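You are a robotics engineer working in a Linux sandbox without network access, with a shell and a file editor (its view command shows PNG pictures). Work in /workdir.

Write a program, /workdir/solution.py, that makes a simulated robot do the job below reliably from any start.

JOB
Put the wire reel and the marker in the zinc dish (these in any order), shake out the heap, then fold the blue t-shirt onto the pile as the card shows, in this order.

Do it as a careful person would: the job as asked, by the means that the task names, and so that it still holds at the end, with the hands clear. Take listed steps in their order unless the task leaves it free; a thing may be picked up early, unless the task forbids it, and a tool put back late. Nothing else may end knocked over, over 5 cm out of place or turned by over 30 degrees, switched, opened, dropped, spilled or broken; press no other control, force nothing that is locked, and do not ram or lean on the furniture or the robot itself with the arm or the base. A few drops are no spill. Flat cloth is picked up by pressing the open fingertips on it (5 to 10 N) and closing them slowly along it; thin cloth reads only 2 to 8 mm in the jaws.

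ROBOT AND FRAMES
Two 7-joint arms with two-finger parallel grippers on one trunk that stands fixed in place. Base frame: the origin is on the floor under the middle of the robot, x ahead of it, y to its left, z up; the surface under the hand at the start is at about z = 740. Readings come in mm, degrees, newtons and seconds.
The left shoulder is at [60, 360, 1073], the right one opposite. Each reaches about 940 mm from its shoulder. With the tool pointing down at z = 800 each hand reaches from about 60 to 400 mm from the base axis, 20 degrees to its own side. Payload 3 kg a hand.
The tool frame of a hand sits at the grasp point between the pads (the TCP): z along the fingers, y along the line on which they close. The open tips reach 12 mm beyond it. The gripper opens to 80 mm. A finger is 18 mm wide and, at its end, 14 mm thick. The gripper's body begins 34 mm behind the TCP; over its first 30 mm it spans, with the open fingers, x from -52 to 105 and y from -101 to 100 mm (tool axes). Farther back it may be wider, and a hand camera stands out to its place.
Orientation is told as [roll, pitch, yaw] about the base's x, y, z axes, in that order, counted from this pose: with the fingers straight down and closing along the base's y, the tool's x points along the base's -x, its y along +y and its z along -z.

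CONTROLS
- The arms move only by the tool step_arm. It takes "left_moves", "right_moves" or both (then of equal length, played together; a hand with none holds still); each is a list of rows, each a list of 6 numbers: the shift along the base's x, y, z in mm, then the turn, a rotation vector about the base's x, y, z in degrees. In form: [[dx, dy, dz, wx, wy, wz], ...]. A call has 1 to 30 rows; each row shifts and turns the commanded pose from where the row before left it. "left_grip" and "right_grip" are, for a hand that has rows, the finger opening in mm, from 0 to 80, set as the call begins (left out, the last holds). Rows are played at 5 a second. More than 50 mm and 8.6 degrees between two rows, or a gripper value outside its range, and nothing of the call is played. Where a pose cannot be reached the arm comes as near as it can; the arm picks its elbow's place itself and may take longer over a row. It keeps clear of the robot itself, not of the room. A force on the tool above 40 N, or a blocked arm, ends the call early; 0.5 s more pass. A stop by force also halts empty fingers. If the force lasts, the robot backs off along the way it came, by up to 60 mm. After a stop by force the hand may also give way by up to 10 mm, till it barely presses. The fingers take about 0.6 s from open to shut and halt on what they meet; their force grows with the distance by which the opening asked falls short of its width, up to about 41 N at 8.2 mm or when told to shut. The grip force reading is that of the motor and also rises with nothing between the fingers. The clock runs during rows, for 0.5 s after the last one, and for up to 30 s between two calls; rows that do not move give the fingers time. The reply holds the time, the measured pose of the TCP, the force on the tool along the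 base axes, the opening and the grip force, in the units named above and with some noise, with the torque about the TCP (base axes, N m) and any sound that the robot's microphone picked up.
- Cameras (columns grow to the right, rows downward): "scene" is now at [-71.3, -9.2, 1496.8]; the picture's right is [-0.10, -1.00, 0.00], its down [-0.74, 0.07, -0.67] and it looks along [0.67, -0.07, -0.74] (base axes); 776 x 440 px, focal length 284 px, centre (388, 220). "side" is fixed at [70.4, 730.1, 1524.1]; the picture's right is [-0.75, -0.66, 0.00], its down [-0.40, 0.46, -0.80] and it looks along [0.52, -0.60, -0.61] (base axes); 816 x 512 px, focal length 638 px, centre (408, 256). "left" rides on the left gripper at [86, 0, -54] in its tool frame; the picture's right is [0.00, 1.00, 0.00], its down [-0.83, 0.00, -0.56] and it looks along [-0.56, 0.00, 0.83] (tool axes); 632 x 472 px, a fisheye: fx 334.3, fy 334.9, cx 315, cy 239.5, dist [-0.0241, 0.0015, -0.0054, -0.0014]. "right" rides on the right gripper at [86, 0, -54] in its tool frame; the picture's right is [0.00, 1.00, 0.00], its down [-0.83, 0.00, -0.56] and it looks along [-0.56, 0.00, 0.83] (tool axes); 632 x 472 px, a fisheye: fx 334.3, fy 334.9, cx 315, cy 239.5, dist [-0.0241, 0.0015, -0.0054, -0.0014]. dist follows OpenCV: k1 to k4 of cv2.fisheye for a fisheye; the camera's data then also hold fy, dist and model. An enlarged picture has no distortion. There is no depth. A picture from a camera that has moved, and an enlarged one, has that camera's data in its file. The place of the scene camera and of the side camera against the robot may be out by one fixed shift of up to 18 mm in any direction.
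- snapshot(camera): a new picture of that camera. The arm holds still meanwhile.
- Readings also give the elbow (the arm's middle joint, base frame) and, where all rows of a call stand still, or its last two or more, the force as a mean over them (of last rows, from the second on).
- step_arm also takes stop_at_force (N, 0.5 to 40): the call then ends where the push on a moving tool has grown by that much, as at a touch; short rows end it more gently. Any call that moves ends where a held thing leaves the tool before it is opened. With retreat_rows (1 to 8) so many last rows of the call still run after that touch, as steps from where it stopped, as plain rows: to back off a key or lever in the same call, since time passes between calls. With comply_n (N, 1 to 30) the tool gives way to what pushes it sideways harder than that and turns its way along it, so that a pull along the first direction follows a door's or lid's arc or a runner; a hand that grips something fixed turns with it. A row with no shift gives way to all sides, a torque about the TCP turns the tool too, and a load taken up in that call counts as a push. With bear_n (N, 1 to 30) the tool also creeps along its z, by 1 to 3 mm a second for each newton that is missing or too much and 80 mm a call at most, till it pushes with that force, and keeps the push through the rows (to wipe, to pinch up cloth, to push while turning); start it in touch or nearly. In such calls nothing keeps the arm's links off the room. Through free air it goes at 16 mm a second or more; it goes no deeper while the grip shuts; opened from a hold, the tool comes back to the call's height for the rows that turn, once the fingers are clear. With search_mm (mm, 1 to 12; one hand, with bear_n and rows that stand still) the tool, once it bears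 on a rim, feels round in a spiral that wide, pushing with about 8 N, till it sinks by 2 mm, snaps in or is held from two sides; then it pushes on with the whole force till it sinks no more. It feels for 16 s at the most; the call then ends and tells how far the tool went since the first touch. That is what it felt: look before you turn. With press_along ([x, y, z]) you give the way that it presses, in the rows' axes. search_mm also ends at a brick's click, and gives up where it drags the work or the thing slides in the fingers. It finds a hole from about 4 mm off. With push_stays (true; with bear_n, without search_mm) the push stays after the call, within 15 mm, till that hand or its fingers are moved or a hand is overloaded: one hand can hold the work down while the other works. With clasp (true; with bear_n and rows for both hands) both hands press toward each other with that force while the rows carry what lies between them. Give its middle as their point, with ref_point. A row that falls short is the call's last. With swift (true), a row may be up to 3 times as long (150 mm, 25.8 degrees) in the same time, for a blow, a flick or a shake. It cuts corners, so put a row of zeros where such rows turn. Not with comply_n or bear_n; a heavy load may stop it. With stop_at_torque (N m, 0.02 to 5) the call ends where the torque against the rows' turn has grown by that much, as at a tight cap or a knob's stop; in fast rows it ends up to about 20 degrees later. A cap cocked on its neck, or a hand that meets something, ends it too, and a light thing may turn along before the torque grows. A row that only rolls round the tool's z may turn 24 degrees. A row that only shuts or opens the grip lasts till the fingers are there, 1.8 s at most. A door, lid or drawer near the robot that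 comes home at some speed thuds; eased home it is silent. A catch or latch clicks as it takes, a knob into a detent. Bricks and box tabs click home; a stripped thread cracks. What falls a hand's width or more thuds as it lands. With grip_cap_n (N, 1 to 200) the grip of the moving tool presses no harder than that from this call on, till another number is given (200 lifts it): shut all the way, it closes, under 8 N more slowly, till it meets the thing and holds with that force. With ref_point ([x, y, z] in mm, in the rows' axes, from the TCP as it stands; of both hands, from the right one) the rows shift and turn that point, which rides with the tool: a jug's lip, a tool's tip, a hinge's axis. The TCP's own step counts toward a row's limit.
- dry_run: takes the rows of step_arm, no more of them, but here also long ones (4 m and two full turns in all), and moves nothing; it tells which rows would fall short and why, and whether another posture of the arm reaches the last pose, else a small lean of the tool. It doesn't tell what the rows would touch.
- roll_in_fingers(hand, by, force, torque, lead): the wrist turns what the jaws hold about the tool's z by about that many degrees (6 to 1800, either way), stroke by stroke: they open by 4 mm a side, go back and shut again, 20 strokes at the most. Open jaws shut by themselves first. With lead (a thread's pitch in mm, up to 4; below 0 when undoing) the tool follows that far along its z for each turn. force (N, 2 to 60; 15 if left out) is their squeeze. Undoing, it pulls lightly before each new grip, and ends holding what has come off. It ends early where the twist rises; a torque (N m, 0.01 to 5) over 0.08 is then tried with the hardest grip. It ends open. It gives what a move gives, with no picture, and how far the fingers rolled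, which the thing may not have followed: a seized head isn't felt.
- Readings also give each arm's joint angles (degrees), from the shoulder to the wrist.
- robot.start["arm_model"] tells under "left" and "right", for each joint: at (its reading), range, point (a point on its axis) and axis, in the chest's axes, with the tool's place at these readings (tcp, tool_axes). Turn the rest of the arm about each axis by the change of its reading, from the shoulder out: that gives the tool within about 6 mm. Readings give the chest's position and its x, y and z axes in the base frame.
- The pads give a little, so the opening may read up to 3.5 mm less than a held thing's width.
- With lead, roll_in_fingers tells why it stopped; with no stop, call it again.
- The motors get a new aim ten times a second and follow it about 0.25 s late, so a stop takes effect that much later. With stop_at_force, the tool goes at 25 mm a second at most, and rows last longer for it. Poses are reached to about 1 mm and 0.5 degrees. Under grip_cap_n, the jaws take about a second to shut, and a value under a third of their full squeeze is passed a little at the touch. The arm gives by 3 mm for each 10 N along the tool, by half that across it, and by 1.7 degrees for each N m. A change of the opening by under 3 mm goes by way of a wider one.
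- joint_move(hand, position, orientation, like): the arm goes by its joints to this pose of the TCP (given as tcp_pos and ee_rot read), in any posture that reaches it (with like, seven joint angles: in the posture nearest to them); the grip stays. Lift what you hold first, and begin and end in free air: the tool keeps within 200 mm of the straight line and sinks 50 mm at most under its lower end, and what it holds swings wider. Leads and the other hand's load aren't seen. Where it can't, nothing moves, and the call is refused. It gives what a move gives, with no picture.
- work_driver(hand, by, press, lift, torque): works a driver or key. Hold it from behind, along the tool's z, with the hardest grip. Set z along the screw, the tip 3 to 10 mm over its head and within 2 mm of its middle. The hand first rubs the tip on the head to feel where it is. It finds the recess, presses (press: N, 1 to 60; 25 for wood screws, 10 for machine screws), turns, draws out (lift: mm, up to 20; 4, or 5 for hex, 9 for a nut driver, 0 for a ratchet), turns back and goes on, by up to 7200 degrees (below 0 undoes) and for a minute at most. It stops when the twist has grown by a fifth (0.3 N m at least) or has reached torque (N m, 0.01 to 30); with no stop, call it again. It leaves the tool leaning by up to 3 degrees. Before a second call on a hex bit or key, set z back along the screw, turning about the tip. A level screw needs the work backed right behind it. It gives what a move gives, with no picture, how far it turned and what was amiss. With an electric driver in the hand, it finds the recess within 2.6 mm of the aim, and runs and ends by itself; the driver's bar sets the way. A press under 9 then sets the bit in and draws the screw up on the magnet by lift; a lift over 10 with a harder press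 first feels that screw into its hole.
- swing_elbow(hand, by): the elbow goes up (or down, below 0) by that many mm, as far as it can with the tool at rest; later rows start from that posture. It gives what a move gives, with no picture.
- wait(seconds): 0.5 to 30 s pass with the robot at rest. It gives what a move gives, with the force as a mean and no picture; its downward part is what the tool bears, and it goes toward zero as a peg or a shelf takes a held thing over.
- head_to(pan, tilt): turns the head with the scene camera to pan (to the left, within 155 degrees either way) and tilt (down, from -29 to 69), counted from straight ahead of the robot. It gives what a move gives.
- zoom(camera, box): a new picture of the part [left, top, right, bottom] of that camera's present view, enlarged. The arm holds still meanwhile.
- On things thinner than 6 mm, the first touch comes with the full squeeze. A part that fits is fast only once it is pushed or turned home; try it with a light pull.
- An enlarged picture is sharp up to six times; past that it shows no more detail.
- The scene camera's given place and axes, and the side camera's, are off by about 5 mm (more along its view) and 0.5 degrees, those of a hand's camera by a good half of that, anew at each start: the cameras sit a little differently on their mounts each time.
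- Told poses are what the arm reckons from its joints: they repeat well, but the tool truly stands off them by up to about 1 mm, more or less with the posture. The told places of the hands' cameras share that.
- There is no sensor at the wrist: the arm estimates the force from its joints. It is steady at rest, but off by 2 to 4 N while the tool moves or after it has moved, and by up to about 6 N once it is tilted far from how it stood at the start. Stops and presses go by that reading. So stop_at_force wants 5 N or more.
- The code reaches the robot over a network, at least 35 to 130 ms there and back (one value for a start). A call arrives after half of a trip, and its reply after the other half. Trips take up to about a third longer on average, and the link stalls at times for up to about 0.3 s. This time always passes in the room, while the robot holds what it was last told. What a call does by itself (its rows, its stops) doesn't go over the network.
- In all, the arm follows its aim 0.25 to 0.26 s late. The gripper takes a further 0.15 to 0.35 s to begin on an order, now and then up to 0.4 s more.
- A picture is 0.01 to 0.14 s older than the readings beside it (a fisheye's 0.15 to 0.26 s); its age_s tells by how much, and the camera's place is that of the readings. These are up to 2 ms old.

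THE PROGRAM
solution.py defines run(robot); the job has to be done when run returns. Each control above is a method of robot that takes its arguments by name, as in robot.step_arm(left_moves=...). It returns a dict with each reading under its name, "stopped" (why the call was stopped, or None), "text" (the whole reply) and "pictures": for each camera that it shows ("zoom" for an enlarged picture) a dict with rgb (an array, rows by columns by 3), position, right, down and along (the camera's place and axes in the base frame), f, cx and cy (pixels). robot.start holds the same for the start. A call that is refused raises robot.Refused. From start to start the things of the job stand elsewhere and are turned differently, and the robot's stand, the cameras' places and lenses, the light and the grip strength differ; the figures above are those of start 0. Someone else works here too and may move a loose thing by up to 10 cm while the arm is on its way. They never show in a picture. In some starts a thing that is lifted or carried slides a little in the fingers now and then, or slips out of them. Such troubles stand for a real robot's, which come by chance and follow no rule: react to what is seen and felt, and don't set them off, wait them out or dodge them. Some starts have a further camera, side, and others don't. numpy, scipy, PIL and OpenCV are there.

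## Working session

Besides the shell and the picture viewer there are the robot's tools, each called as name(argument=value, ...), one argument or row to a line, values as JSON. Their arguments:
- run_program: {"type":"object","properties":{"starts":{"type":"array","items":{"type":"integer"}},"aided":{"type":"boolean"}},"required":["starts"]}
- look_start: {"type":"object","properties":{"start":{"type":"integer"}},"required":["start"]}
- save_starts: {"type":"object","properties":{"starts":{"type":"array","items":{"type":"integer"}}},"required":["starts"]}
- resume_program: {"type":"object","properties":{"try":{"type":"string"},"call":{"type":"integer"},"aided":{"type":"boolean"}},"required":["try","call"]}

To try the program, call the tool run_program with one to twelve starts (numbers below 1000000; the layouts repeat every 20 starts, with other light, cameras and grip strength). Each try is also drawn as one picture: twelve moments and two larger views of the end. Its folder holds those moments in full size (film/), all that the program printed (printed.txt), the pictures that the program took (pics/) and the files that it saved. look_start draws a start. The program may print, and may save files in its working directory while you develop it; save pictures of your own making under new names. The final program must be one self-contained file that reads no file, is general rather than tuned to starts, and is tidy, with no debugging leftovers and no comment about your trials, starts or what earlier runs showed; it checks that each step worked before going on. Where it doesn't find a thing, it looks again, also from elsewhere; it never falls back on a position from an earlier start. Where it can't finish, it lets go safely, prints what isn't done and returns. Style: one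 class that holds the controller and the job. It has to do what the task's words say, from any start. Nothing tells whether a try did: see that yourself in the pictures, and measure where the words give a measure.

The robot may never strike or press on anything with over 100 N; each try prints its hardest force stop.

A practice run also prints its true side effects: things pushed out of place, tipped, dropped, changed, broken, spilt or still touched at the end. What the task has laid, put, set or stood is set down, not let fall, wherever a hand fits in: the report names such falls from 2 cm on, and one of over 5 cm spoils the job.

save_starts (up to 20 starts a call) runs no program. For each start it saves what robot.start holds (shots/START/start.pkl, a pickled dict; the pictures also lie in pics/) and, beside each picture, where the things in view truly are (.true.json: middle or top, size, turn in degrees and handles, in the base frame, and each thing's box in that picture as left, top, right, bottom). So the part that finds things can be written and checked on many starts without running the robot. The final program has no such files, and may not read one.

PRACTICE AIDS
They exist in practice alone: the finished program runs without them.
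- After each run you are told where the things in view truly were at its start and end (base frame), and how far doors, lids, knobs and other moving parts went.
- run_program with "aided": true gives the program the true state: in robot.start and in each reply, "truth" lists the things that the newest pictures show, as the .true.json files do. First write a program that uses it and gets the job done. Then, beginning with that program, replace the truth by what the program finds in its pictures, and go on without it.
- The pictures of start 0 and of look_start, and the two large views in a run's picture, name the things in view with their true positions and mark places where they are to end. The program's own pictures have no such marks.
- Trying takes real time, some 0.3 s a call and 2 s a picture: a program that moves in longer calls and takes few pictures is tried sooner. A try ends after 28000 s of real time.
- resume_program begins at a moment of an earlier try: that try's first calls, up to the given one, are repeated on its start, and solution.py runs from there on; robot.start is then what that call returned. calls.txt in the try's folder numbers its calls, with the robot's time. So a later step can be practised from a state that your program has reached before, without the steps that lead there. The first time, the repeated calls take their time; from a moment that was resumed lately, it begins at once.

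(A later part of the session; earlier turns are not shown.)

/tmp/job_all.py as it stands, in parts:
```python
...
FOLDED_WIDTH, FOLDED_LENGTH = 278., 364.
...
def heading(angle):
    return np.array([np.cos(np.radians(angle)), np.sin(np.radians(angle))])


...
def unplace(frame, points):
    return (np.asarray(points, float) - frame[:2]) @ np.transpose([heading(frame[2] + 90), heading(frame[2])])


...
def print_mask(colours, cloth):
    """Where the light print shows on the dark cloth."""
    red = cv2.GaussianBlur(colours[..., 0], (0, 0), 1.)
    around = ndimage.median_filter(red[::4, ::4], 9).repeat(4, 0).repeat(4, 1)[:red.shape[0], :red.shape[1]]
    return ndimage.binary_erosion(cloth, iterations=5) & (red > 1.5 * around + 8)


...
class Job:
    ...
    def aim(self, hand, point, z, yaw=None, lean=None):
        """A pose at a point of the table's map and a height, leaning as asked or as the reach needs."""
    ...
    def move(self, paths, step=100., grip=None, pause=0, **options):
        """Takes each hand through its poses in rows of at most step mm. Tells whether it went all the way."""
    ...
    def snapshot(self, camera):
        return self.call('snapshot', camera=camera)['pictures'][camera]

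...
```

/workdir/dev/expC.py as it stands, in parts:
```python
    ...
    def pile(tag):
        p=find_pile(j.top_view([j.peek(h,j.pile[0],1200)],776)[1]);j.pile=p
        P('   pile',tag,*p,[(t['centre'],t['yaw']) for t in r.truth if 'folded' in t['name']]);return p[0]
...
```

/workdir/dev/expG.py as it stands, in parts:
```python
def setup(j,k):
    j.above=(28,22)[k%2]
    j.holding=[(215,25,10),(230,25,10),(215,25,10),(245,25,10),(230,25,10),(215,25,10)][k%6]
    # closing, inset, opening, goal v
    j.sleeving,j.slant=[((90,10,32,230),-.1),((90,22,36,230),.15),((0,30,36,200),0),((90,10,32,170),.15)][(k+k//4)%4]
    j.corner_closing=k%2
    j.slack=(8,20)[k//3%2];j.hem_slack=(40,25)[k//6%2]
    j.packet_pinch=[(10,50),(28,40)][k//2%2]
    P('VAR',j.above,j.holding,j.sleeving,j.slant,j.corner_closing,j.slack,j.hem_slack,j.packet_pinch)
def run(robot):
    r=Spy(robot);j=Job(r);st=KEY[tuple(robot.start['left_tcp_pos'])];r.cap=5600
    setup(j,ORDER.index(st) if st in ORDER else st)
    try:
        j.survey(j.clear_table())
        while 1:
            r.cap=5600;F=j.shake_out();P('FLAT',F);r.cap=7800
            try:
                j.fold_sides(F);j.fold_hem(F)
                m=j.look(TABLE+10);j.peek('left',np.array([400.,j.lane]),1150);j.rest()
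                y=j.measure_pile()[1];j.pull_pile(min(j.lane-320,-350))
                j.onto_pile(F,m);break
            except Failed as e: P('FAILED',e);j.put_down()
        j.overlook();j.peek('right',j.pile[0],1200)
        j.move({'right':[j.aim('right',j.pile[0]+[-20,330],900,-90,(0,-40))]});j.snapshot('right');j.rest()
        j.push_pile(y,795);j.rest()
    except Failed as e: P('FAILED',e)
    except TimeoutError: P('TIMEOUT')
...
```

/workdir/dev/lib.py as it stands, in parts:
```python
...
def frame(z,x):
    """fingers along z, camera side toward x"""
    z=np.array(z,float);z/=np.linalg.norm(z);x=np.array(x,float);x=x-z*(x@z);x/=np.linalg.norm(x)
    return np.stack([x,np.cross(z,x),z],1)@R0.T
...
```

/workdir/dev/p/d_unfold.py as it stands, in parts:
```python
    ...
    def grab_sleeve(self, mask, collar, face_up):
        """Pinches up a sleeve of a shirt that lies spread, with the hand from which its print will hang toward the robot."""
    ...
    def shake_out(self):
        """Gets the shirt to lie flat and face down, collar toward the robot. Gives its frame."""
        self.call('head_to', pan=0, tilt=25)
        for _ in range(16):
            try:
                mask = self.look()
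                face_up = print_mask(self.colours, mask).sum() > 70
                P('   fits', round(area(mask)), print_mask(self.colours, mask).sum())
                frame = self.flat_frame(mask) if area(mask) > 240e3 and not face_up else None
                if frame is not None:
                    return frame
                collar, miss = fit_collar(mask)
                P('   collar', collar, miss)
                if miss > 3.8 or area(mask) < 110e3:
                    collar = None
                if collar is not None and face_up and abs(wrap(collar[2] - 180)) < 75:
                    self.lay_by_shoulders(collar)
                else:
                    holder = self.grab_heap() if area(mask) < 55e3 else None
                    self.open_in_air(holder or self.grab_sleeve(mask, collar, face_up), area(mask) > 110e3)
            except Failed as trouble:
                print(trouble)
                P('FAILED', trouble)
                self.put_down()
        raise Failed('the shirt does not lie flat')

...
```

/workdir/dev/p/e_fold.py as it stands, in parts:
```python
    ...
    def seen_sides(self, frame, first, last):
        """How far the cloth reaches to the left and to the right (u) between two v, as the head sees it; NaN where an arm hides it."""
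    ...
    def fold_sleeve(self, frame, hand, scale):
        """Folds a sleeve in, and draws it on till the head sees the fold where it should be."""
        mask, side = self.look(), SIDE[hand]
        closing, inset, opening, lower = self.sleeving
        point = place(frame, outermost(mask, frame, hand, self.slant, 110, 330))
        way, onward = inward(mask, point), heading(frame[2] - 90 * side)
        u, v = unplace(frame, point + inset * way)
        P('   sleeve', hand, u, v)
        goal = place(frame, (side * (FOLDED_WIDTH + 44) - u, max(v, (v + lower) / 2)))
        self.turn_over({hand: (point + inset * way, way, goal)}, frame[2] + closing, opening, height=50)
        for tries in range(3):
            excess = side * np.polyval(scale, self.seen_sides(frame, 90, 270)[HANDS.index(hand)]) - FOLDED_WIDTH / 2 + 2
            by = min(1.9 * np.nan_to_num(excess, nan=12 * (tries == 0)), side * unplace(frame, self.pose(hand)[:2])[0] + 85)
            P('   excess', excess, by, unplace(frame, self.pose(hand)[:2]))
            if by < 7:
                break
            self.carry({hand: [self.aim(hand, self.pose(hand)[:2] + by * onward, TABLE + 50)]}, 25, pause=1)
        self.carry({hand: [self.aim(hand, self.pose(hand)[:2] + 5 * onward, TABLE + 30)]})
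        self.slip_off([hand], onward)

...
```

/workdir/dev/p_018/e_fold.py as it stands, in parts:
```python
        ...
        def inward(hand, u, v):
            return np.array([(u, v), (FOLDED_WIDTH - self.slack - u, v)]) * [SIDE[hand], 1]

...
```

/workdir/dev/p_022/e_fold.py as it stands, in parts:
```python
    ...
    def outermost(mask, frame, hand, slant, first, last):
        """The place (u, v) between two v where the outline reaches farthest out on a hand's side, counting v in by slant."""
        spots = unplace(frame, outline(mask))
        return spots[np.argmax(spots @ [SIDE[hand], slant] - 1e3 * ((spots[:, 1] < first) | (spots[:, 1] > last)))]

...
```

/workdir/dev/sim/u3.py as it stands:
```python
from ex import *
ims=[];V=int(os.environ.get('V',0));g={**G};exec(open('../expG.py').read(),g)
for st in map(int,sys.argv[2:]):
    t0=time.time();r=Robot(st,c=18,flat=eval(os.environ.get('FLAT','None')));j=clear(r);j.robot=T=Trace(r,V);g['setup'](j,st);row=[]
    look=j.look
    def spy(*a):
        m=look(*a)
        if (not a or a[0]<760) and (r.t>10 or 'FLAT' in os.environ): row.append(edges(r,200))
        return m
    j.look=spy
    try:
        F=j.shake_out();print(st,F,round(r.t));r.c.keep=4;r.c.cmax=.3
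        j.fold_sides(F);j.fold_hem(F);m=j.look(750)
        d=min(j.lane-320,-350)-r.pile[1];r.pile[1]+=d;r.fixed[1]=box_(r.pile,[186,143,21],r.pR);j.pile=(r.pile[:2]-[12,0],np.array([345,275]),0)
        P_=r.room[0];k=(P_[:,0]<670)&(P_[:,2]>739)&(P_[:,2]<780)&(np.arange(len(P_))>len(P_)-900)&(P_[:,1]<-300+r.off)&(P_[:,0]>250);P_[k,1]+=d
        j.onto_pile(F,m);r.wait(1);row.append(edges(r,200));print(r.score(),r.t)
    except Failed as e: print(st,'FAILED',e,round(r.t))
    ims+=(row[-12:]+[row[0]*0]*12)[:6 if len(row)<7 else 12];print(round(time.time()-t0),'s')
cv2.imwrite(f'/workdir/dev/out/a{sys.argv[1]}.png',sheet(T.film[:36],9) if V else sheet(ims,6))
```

```bash
cd /workdir/dev/sim; export OMP_NUM_THREADS=1; (FLAT="(560,0,20,1)" timeout 550 python3 u3.py 3 1 3 > /tmp/o1 2>&1 &  timeout 550 python3 u3.py 2 5 6 > /tmp/o2 2>&1; wait); grep -v edges /tmp/o1 /tmp/o2 -h | cut -c1-200; python3 -c "
import cv2,numpy as np
ims=[cv2.imread(f'/workdir/dev/out/a{k}.png') for k in (1,3,2)];w=max(i.shape[1] for i in ims)
cv2.imwrite('/workdir/dev/out/a.png',np.vstack([np.pad(i,((0,0),(0,w-i.shape[1]),(0,0))) for i in ims[:2]]))"
```

```text
VAR 22 (230, 25, 10) (90, 22, 36, 230) 0.1 1 8 40 (10, 50)
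   fits 320575 711
   collar [867, 118, 199] 0.96031606
   fits 292081 0
   flat [163, -7, 0] [472, 474, 476] 1.0 0.5 0.0 2.8
1 [163.48196939  -7.47144721  -0.19562255] 26
   scale [236, -236] [241, -237]
   sleeve left 281.0 168.6
   excess -5.7 -10.8 [41, 199]
   sleeve right -254.6 166.8
   excess -9.6 -18.3 [-67, 198]
   corner left [237, 658] [238, 665]
   corner right [-231, 659] [-234, 660]
   corner right [-179, 342] [-179, 342]
   corner right [-176, 399] [-176, 399]
   strip [106, 118, 128, 134, 144, 150, 152, 154, 150, 142, 134, 110, 96, 88, 82] [0, -122, -138, -144, -154, -162, -166, -164, -166, -172, -156, -144, -126, -118, -116]
   hem [98, 659] [-128, 664]
   packet [141, 359] [-185, 340] [106, 118, 126, 130, 138, 144, 152, 168, 172, 164] [0, -142, -158, -174, -190, -202, -212, -210, -200, -82]
   near 282.5 349.1
{'far': 8, 'near': 18, 'left': 59, 'right': 52, 'top': 27, 'printup': 1.0, 'neck': [162.0, -10.0], 'indish': [True, True]} 134.80319999999472
22 s
VAR 22 (245, 25, 10) (90, 10, 32, 170) 0.1 1 20 40 (28, 40)
   fits 328650 692
   collar [875, 113, 199] 0.8398825
#13 16 sweep<lay l:927,243,1429 [-242,119] r:927,-243,1429 [241,115] left hand out of reach: row 6 short by 4 mm at [ 930.  242. 1430.] q[  7.  52.   1.  30.  -1.   9. -92.] right hand out of reach: r
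   fits 279056 0
   flat [165, -6, 0] [478, 480, 484] 0.0 -0.1 0.2 5.7
   collar [271, -181, 11] 7.7368407
   grab left [342, 286]
   lowest 885.0 [509, -13, 930] 11.6
   sag -10.0 684.0 684.0
   diagonal 694.0 208008
   fits 216769 439
   collar [571, 285, 226] 1.0976092
#52 71 sweep<lay l:927,243,1429 [-289,149] r:927,-243,1429 [238,118] left hand out of reach: row 6 short by 4 mm at [ 930.  242. 1430.] q[  7.  52.   1.  30.  -1.   8. -92.] right hand out of reach: r
   fits 280500 0
   flat [170, -26, 3] [476, 478, 480] 0.0 0.2 -0.1 2.7
   collar [245, 110, -2] 8.935114
   grab left [312, 281]
   lowest 957.0 [656, -87, 909] 4.8
   sag 32.0 706.8 709.7
   diagonal 716.8 179163
   fits 195475 67
   collar [551, 261, 223] 1.2195125
   grab left [658, -131]
   lowest 885.0 [607, -17, 870] 1.1
   sag 59.0 738.2 747.6
   sag 50.0 747.6 754.3
   diagonal 748.3 200403
   fits 222775 0
   collar [635, 225, 217] 1.0068278
   grab left [692, -112]
   lowest 962.9 [676, 8, 891] 1.7
   sag 2.0 721.4 721.4
   diagonal 731.4 194139
   fits 200100 112
   collar [571, 246, 220] 1.3347646
#141 191 sweep<lay l:927,243,1429 [-255,109] r:927,-243,1429 [181,188] left hand out of reach: row 6 short by 4 mm at [ 930.  242. 1430.] q[  7.  52.   1.  30.  -1.   8. -92.] right hand out of reach:
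   fits 160169 0
   collar [278, -143, 8] 8.399265
   grab right [756, -339]
   lowest 885.0 [615, -13, 884] 0.5
   sag 20.0 724.6 725.7
   diagonal 734.6 132498
   lowest 885.0 [598, 58, 887] 0.1
   sag 92.0 723.0 746.0
   sag 50.0 746.0 752.7
   diagonal 733.0 188532
   fits 201681 248
   collar [580, 241, 225] 1.8752966
#197 263 sweep<lay l:927,243,1429 [-302,164] r:927,-243,1429 [246,116] left hand out of reach: row 6 short by 4 mm at [ 930.  242. 1430.] q[  7.  52.   1.  30.  -1.   8. -92.] right hand out of reach:
   fits 269231 0
   flat [169, -41, 5] [474, 476, 478] 0.0 0.1 -0.1 3.0
   collar [255, 126, -5] 7.295914
   grab left [328, 294]
   lowest 942.1 [649, -6, 899] 1.6
   sag 68.0 711.0 723.9
   sag 53.0 723.8 731.5
   diagonal 721.0 180396
   fits 204300 274
   collar [566, 275, 225] 1.0076996
#238 319 sweep<lay l:927,243,1429 [-288,155] r:927,-243,1429 [242,118] left hand out of reach: row 6 short by 4 mm at [ 930.  242. 1430.] q[  7.  52.   1.  30.  -1.   9. -92.] right hand out of reach:
   fits 274144 0
   flat [164, -29, 4] [478, 478, 480] 0.0 0.4 0.1 2.1
   collar [277, -159, 12] 9.672522
   grab left [311, 289]
   lowest 885.0 [590, -90, 884] 0.5
   sag 56.0 729.7 738.2
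   sag 41.0 738.3 742.8
   diagonal 739.7 193680
   fits 207819 274
   collar [565, 291, 227] 1.1139628
#279 373 sweep<lay l:927,243,1429 [-298,154] r:927,-243,1429 [248,112] left hand out of reach: row 6 short by 4 mm at [ 930.  242. 1430.] q[  7.  52.   1.  30.  -1.   9. -92.] right hand out of reach:
   fits 278981 0
   flat [175, -21, 4] [476, 480, 482] 0.0 -0.0 -0.0 2.1
   collar [265, -127, 10] 8.269326
   grab left [303, 273]
   lowest 933.3 [604, -106, 905] 1.2
   sag 38.0 711.0 715.1
   diagonal 721.0 185202
   fits 197425 234
   collar [556, 286, 225] 0.9320125
#318 426 sweep<lay l:927,243,1429 [-282,136] r:927,-243,1429 [242,118] left hand out of reach: row 6 short by 4 mm at [ 930.  242. 1430.] q[  7.  52.   1.  30.  -1.   9. -92.] right hand out of reach:
   fits 275144 0
   flat [175, -6, 0] [480, 484, 484] 0.0 0.3 0.4 2.3
   collar [274, -135, 8] 9.017702
   grab left [422, 276]
   lowest 969.0 [558, -55, 980] 2.6
   sag 23.0 631.8 633.5
   diagonal 641.8 212040
3 FAILED the shirt does not lie flat 464
88 s
VAR 22 (215, 25, 10) (0, 30, 36, 200) 0 1 20 40 (10, 50)
   fits 32681 0
   collar [542, 61, 243] 14.2672205
   lowest 1263.4 [569, -8, 1276] 1.4
   lowest 939.3 [563, 35, 971] 7.3
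   sag 35.0 638.6 642.4
   diagonal 648.6 160524
   fits 185694 681
   collar [465, 297, 236] 1.6018103
the shoulders could not be pinched up
FAILED the shoulders could not be pinched up
   fits 185575 693
   collar [467, 299, 238] 0.91599035
the shoulders could not be pinched up
FAILED the shoulders could not be pinched up
   fits 185538 678
   collar [470, 302, 239] 0.9060519
   fits 281419 0
   flat [181, -11, 1] [478, 480, 484] 0.5 -0.1 -0.4 2.8
   collar [662, 256, -93] 8.3399105
   grab left [548, 235]
   lowest 1005.4 [562, -30, 1034] 5.5
   sag 5.0 575.8 575.9
   diagonal 585.9 168489
   fits 185756 0
   collar [609, 256, 211] 6.909414
   grab left [692, -37]
   lowest 951.9 [637, -56, 904] 1.0
   sag 26.0 707.4 709.3
   diagonal 717.4 174915
   fits 185162 0
   collar [490, -292, 127] 1.0437943
   grab right [656, 70]
   lowest 1059.5 [558, 54, 1078] 0.4
   lowest 990.1 [661, -30, 924] 0.4
   sag 29.0 687.5 689.9
   diagonal 697.6 156627
   fits 185812 0
   collar [458, 322, 236] 2.1315951
   grab left [650, -32]
   lowest 1050.0 [538, -23, 1094] 0.4
   lowest 896.8 [546, -9, 944] 7.6
   sag 8.0 666.2 666.4
   diagonal 676.3 150732
   fits 182069 0
   collar [556, -177, 148] 5.7960553
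   grab right [637, 85]
   lowest 1040.9 [569, 3, 1063] 0.3
   lowest 885.0 [531, -22, 913] 0.5
   sag 26.0 699.2 701.1
   diagonal 709.2 161442
   fits 187388 0
   collar [591, 203, 213] 4.3168607
   grab left [662, -48]
   lowest 885.0 [552, -4, 892] 12.5
   sag 9.5 717.3 717.6
   diagonal 727.3 196173
   fits 222475 0
   collar [624, 227, 220] 0.86359674
   grab left [711, -170]
   lowest 885.0 [598, 28, 857] 0.0
   sag 21.5 750.5 751.7
   diagonal 760.5 207207
   fits 207231 288
   collar [626, 223, 218] 0.89508706
   fits 274706 0
   flat [172, -18, 2] [434, 446, 458] 0.2 -2.3 -2.4 16.1
   collar [238, 92, -8] 9.459161
   grab left [351, 290]
   lowest 942.1 [601, 28, 909] 11.1
   sag 56.0 699.9 708.8
   sag 29.0 708.8 711.2
   diagonal 709.9 214758
   fits 219000 659
   collar [591, 277, 227] 3.3926427
   fits 289688 0
   flat [177, -3, 1] [482, 484, 484] 0.0 -0.2 0.2 1.7
   collar [391, -284, 87] 10.22388
   grab left [306, 287]
   lowest 885.0 [556, -30, 907] 11.8
   sag 20.0 703.4 704.5
   diagonal 713.4 204048
   fits 215425 420
   collar [558, 295, 230] 0.8569997
5 FAILED the shirt does not lie flat 506
103 s
VAR 28 (215, 25, 10) (90, 10, 32, 170) 0.1 0 8 25 (28, 40)
   fits 30381 0
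   collar [581, -143, 76] 15.642482
   lowest 1104.0 [596, 10, 1116] 1.3
   lowest 885.0 [615, 33, 899] 0.5
   sag 62.0 703.8 714.6
   sag 56.0 714.7 723.4
   diagonal 713.8 135630
   fits 156538 0
   collar [544, -195, 148] 4.8618507
   grab right [610, 51]
   lowest 887.6 [606, 74, 875] 0.8
   sag 35.0 731.1 734.4
   diagonal 741.1 208071
   fits 222062 0
   collar [619, -236, 138] 0.87660056
   grab right [713, 153]
   lowest 885.0 [620, -27, 857] 0.4
   sag 53.0 746.2 753.7
   diagonal 756.2 205497
   fits 209394 272
   collar [622, -233, 140] 0.8742767
   fits 290650 0
   flat [184, 3, -1] [476, 476, 480] 0.0 0.5 0.0 2.5
   collar [248, -97, 10] 8.652351
   grab left [331, 294]
   lowest 927.4 [639, -1, 902] 5.5
   sag 29.0 701.4 703.8
   diagonal 711.4 182205
   fits 192869 0
   collar [557, 247, 222] 2.082446
   grab left [651, -143]
   lowest 885.0 [594, -34, 864] 0.1
   sag 53.0 738.6 746.2
   diagonal 748.6 209475
   fits 221025 0
   collar [639, 218, 219] 0.87081325
   grab left [716, -178]
   lowest 885.0 [600, 28, 866] 3.1
   sag 32.0 736.0 738.8
   diagonal 746.1 202689
   fits 211944 675
   collar [631, 199, 217] 0.83956707
   fits 296775 0
   flat [183, 4, -1] [476, 478, 480] 0.0 0.3 0.0 2.3
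   collar [245, 116, -6] 7.375995
   grab left [370, 355]
   lowest 903.2 [613, 1, 905] 15.8
   sag 50.0 697.6 704.7
   diagonal 707.6 228870
   fits 239750 664
   collar [644, 244, 224] 0.9093286
   fits 290756 0
   flat [185, 0, 0] [474, 478, 480] 0.0 0.3 0.1 2.5
   collar [250, 134, -8] 9.755063
   grab left [315, 277]
   lowest 885.0 [551, -16, 909] 9.4
   sag 44.0 694.6 700.2
   diagonal 704.7 199647
   fits 207112 335
   collar [558, 289, 229] 2.1135042
   fits 274125 0
   flat [161, -37, 7] [468, 468, 472] 0.7 1.1 -0.0 4.2
   collar [835, 117, 193] 9.884298
   grab left [298, 261]
   lowest 936.4 [610, -53, 943] 9.4
   sag 56.0 660.9 670.3
   sag 41.0 670.3 675.3
   diagonal 670.9 189252
   fits 201869 284
   collar [524, 300, 233] 1.6838908
   fits 208088 0
   collar [412, 200, 252] 9.986065
   grab left [728, 119]
   lowest 885.0 [571, -26, 886] 0.2
   sag 29.0 717.3 719.6
   diagonal 727.3 191277
   fits 200494 223
   collar [555, -278, 133] 1.0491581
6 FAILED the shirt does not lie flat 473
93 s
```

View /workdir/dev/out/a.png

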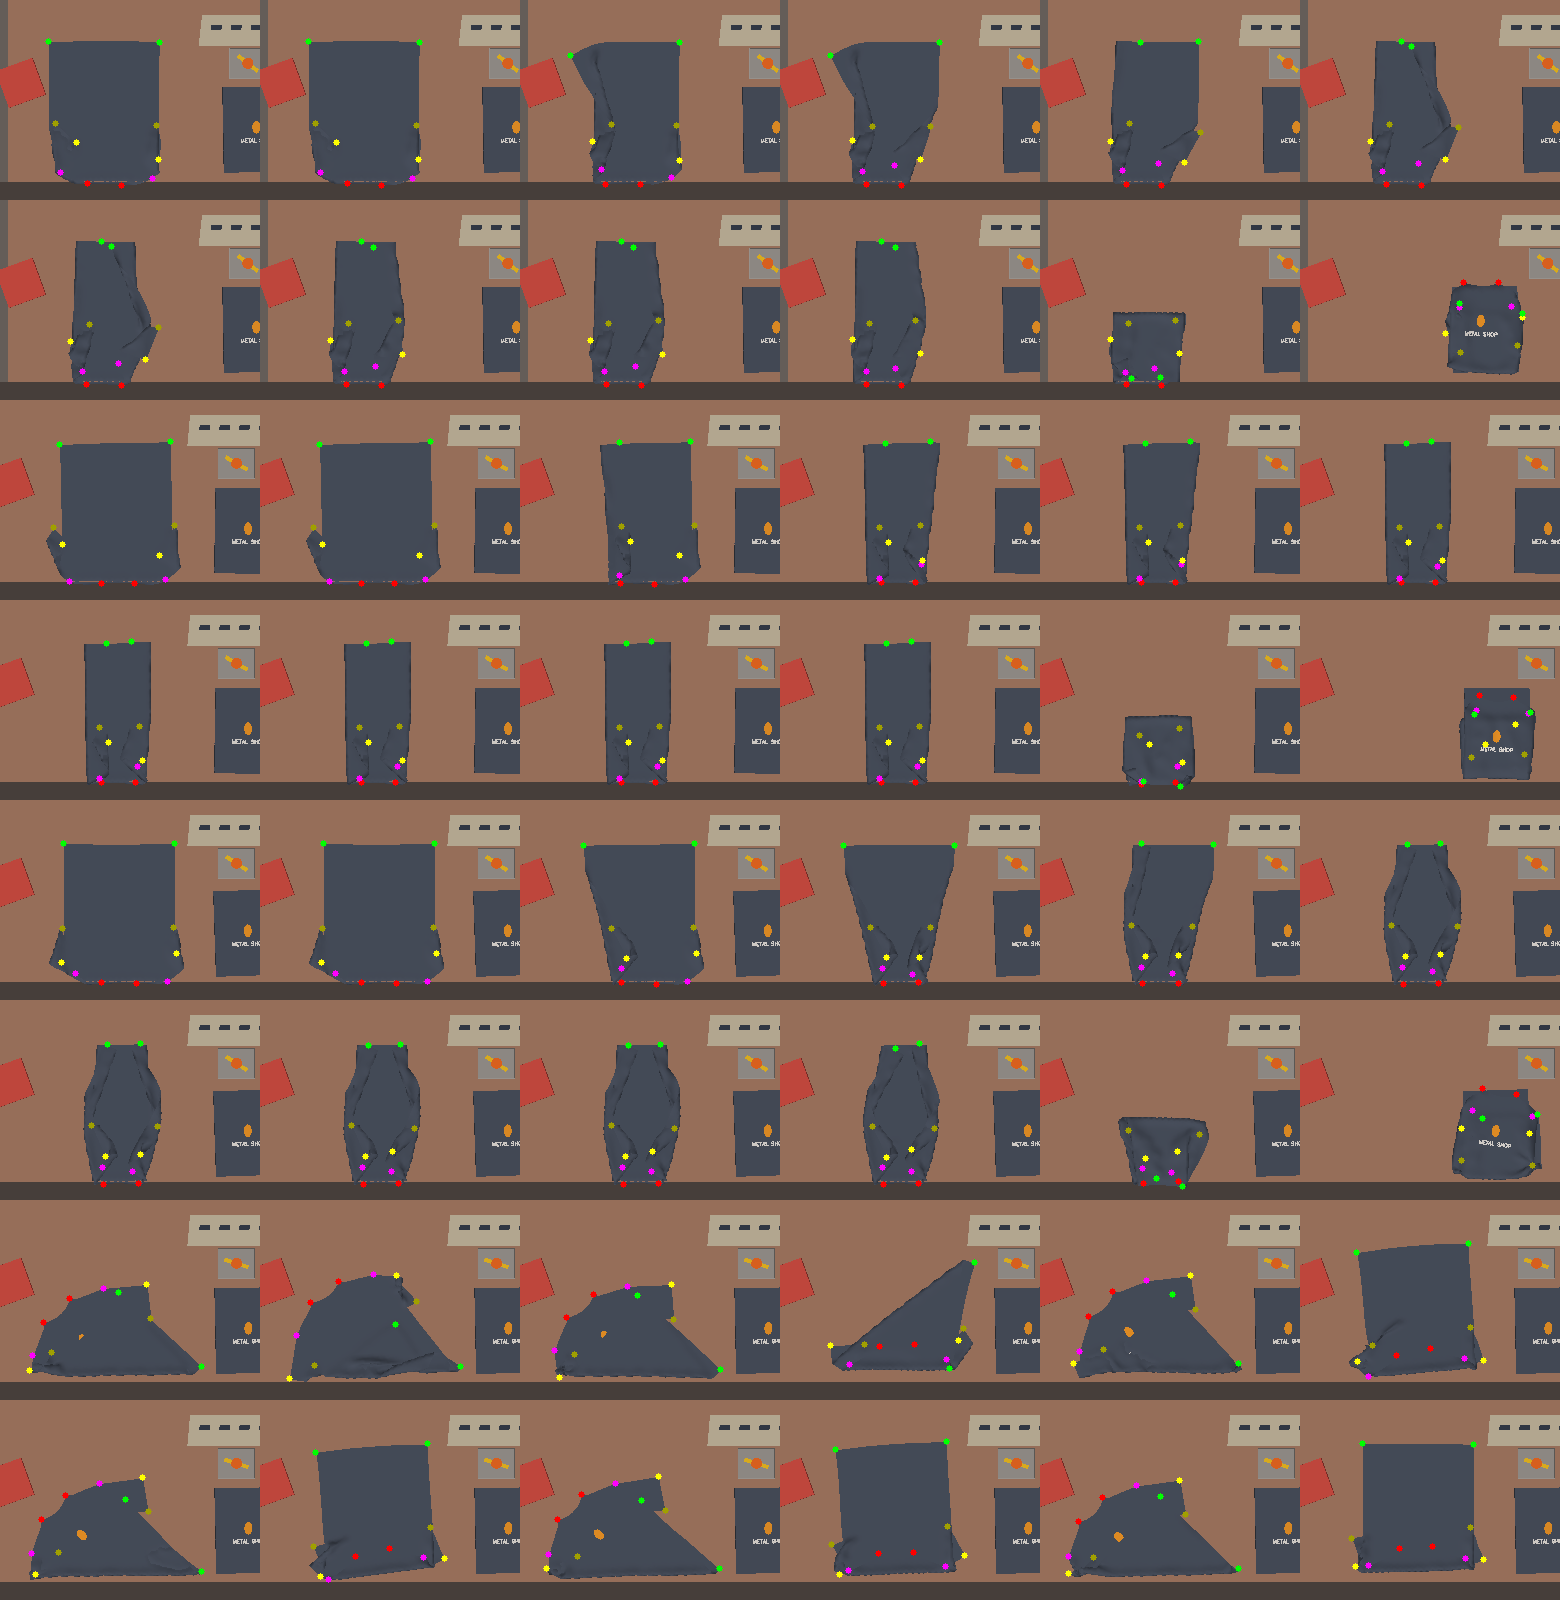

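```bash
cd /workdir/dev; python3 - <<'E'
s=open('p/e_fold.py').read()
s=s.replace("closing, inset, opening, lower = self.sleeving","closing, inset, opening, window = self.sleeving")
s=s.replace("outermost(mask, frame, hand, self.slant, 110, 330)","outermost(mask, frame, hand, *window)")
s=s.replace("(side * (FOLDED_WIDTH + 44) - u, max(v, (v + lower) / 2))","(side * (FOLDED_WIDTH + 60) - u, v)")
s=s.replace("self.seen_sides(frame, 90, 270)","self.seen_sides(frame, 110, 340)").replace("nan=12 * (tries == 0)","nan=18 * (tries == 0)")
s=s.replace("way, onward = inward(mask, point), heading(frame[2] - 90 * side)\n        u, v = unplace(frame, point + inset * way)","way = onward = heading(frame[2] - 90 * side)\n        u, v = unplace(frame, point + inset * way)")
open('p/e_fold.py','w').write(s)
s=open('p/d_unfold.py').read()
s=s.replace("face_up = print_mask(self.colours, mask).sum() > 70\n","shown = print_mask(self.colours, mask).sum()\n")
s=s.replace("and not face_up else None","and shown < 50 else None").replace("is not None and face_up and","is not None and shown > 50 and").replace("self.grab_sleeve(mask, collar, face_up)","self.grab_sleeve(mask, collar, shown > 250)")
open('p/d_unfold.py','w').write(s)
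s=open('expG.py').read()
a=s.index("    j.holding=");b=s.index("    j.corner_closing")
s=s[:a]+'''    j.holding=[(215,25,10),(206,25,10),(215,25,0),(225,25,10),(215,25,20),(215,25,10)][k%6]
    # closing, inset, opening, window
    j.sleeving=[(90,12,32,(.3,110,290)),(90,20,36,(0,275,305)),(0,24,36,(0,150,290)),(90,20,36,(0,210,255))][(k+k//4)%4]
'''+s[b:].replace("j.slant,","")
s=s.replace("j.move({'right':[j.aim('right',j.pile[0]+[-20,330],900,-90,(0,-40))]});j.snapshot('right')","j.move({'left':[j.aim('left',j.pile[0]+[-20,330],z,-90,(0,-40)) for z in (1100,880)]});j.snapshot('left')")
s=s.replace("min(j.lane-320,-350)","np.clip(F[1]-320,-400,-350)")
open('expG.py','w').write(s)
E
(cat var.py; echo; cat expG.py) | ./mk.sh; cd sim; export OMP_NUM_THREADS=1; (timeout 500 python3 run1.py 18 > /tmp/o1 2>&1 &  FLAT="(560,0,20,1)" timeout 550 python3 u3.py 3 0 1 2 7 > /tmp/o2 2>&1; wait); grep -v edges /tmp/o2 -h | grep -E 'VAR|excess|strip|far|FAIL|rror' | cut -c1-200; tail -3 /tmp/o1; grep -vE '^#|shirt |edges' /tmp/r18/log.txt | tail -22 | cut -c1-170
```

```text
VAR 28 (215, 25, 10) (90, 12, 32, (0.3, 110, 290)) 0 8 40 (10, 50)
   excess 41.5 78.9 [110, 290]
   excess -21.9 -41.7 [32, 290]
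   excess 69.3 131.6 [-115, 288]
   excess -25.9 -49.3 [17, 288]
   strip [128, 128, 128, 136, 128, 130, 130, 130, 130, 126, 126, 124, 124, 124, 122] [-106, -114, -126, -138, -150, -160, -106, -114, -118, -118, -118, -120, -122, -122, -122]
{'far': 18, 'near': 11, 'left': 6, 'right': 64, 'top': 37, 'printup': 1.0, 'neck': [197.0, 10.0], 'indish': [True, True]} 114.33599999999194
VAR 22 (206, 25, 10) (90, 20, 36, (0, 275, 305)) 1 8 40 (10, 50)
   excess 62.8 119.3 [125, 279]
   excess -12.9 -24.5 [6, 279]
   excess 13.8 26.3 [-97, 294]
   excess 1.0 1.8 [-70, 294]
   strip [0, 102, 126, 154, 126, 96, 94, 96, 102, 104, 110, 112, 114, 120, 126] [0, -138, -140, -142, -142, -142, -142, -142, -140, -138, -140, -144, -144, -148, -148]
{'far': -31, 'near': 31, 'left': 51, 'right': 25, 'top': 43, 'printup': 1.0, 'neck': [128.0, 4.0], 'indish': [True, True]} 151.123200000005
VAR 28 (215, 25, 0) (0, 24, 36, (0, 150, 290)) 0 8 40 (28, 40)
   excess -2.2 -4.1 [63, 161]
   excess 48.2 91.5 [-105, 263]
   excess -30.6 -58.1 [-13, 263]
   strip [0, 136, 142, 146, 152, 154, 162, 156, 154, 146, 140, 138, 132, 126, 124] [-98, -104, -110, -120, -130, -120, -114, -118, -118, -118, -120, -122, -122, -124, -122]
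{'far': -33, 'near': 28, 'left': 30, 'right': 27, 'top': 29, 'printup': 1.0, 'neck': [124.0, 16.0], 'indish': [True, True]} 166.59840000001475
VAR 22 (206, 25, 10) (90, 12, 32, (0.3, 110, 290)) 1 8 25 (28, 40)
   excess 18.3 34.8 [68, 288]
   excess 4.2 7.9 [34, 288]
   excess 2.2 4.1 [26, 288]
   excess 48.6 92.3 [-101, 285]
   excess -29.1 -55.3 [-9, 285]
   strip [152, 152, 152, 152, 152, 150, 150, 150, 148, 152, 150, 152, 152, 152, 152] [-100, -106, -112, -126, -132, -108, -110, -112, -118, -118, -120, -118, -118, -120, -120]
{'far': -54, 'near': 29, 'left': 52, 'right': 9, 'top': 21, 'printup': 1.0, 'neck': [107.0, 8.0], 'indish': [True, True]} 112.39679999999215
18 1609.8815999976737 ['set wire reel fall -4', 'set marker fall -4'] {'far': 214, 'near': 12, 'left': 790, 'right': -524, 'top': -15, 'printup': -1.0, 'neck': [-147.0, 675.0], 'indish': [True, True]}
   diagonal 701.36 102276
   fits 103950 0
   collar [455, -145, 184] 10.716877
   grab right [466, -256]
   lowest 960.33 [565, 59, 1007] 6.87
   sag 38.0 598.5 603.31
   diagonal 608.5 152370
   fits 158981 0
   collar [536, 88, 206] 1.1308789
   grab left [522, -314]
   lowest 921.2 [594, 12, 952] 4.0
   sag 47.0 650.0 656.76
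   diagonal 659.97 84699
   lowest 887.86 [558, 22, 958] 0.16
   sag 39.5 645.2 650.02
   diagonal 655.27 87660
   lowest 903.33 [603, -20, 929] 1.86
   sag 66.5 673.0 686.02
   sag 56.0 686.1 695.18
   diagonal 683.0 190323
   fits 204319 640
   collar [587, -256, 134] 0.72851896
```

```bash
cd /workdir/dev; ls; wc -l p/*.py; cat mk.sh; cat expG.py; cat var.py
```

```text
_t.py
air.py
cam.py
col.py
dig.py
expA.py
expB.py
expC.py
expD.py
expE.py
expF.py
expG.py
expH.py
lg.sh
lib.py
mk.sh
out
p
p_018
p_022
pr.sh
rv.py
sheet.py
show.py
sim
t.sh
v1.py
v2.py
v3.py
v4.py
v5.py
v6.py
v7.py
v8.py
v9.py
var.py
  308 p/a_head.py
  232 p/b_motion.py
   92 p/c_things.py
  206 p/d_unfold.py
  161 p/e_fold.py
   31 p/z_debug.py
 1030 total
#!/bin/bash
# job + logging + what comes on stdin
cat /workdir/dev/p/[a-y]_*.py /workdir/dev/p/z_debug.py - > /workdir/solution.py
def setup(j,k):
    j.above=(28,22)[k%2]
    j.holding=[(215,25,10),(206,25,10),(215,25,0),(225,25,10),(215,25,20),(215,25,10)][k%6]
    # closing, inset, opening, window
    j.sleeving=[(90,12,32,(.3,110,290)),(90,20,36,(0,275,305)),(0,24,36,(0,150,290)),(90,20,36,(0,210,255))][(k+k//4)%4]
    j.corner_closing=k%2
    j.slack=(8,20)[k//3%2];j.hem_slack=(40,25)[k//6%2]
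    j.packet_pinch=[(10,50),(28,40)][k//2%2]
    P('VAR',j.above,j.holding,j.sleeving,j.corner_closing,j.slack,j.hem_slack,j.packet_pinch)
def run(robot):
    r=Spy(robot);j=Job(r);st=KEY[tuple(robot.start['left_tcp_pos'])];r.cap=5600
    setup(j,ORDER.index(st) if st in ORDER else st)
    try:
        j.survey(j.clear_table())
        while 1:
            r.cap=5600;F=j.shake_out();P('FLAT',F);r.cap=7800
            try:
                j.fold_sides(F);j.fold_hem(F)
                m=j.look(TABLE+10);j.peek('left',np.array([400.,j.lane]),1150);j.rest()
                y=j.measure_pile()[1];j.pull_pile(np.clip(F[1]-320,-400,-350))
                j.onto_pile(F,m);break
            except Failed as e: P('FAILED',e);j.put_down()
        j.overlook();j.peek('right',j.pile[0],1200)
        j.move({'left':[j.aim('left',j.pile[0]+[-20,330],z,-90,(0,-40)) for z in (1100,880)]});j.snapshot('left');j.rest()
        j.push_pile(y,795);j.rest()
    except Failed as e: P('FAILED',e)
    except TimeoutError: P('TIMEOUT')
ORDER=[18,7,5,17,0,8,2,3,15,10,1,4]
KEY= {(499.0, 249.5, 1030.7): 0, (448.8, 271.8, 1087.0): 1, (506.9, 331.6, 1101.9): 2, (578.4, 385.8, 1023.1): 3, (621.3, 205.2, 1084.7): 4, (569.3, 308.7, 1121.0): 5, (551.1, 327.9, 1031.9): 6, (590.7, 363.0, 1112.5): 7, (521.2, 212.9, 1087.5): 8, (564.7, 184.4, 1059.9): 9, (568.5, 273.9, 1030.2): 10, (495.1, 258.2, 1093.9): 11, (565.1, 378.1, 1040.4): 12, (547.4, 276.5, 1068.7): 13, (500.9, 292.4, 1021.1): 14, (509.6, 236.5, 1030.5): 15, (647.3, 192.9, 1052.0): 16, (559.5, 334.2, 1101.4): 17, (486.9, 206.3, 1089.3): 18, (493.7, 294.0, 1099.3): 19}
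```

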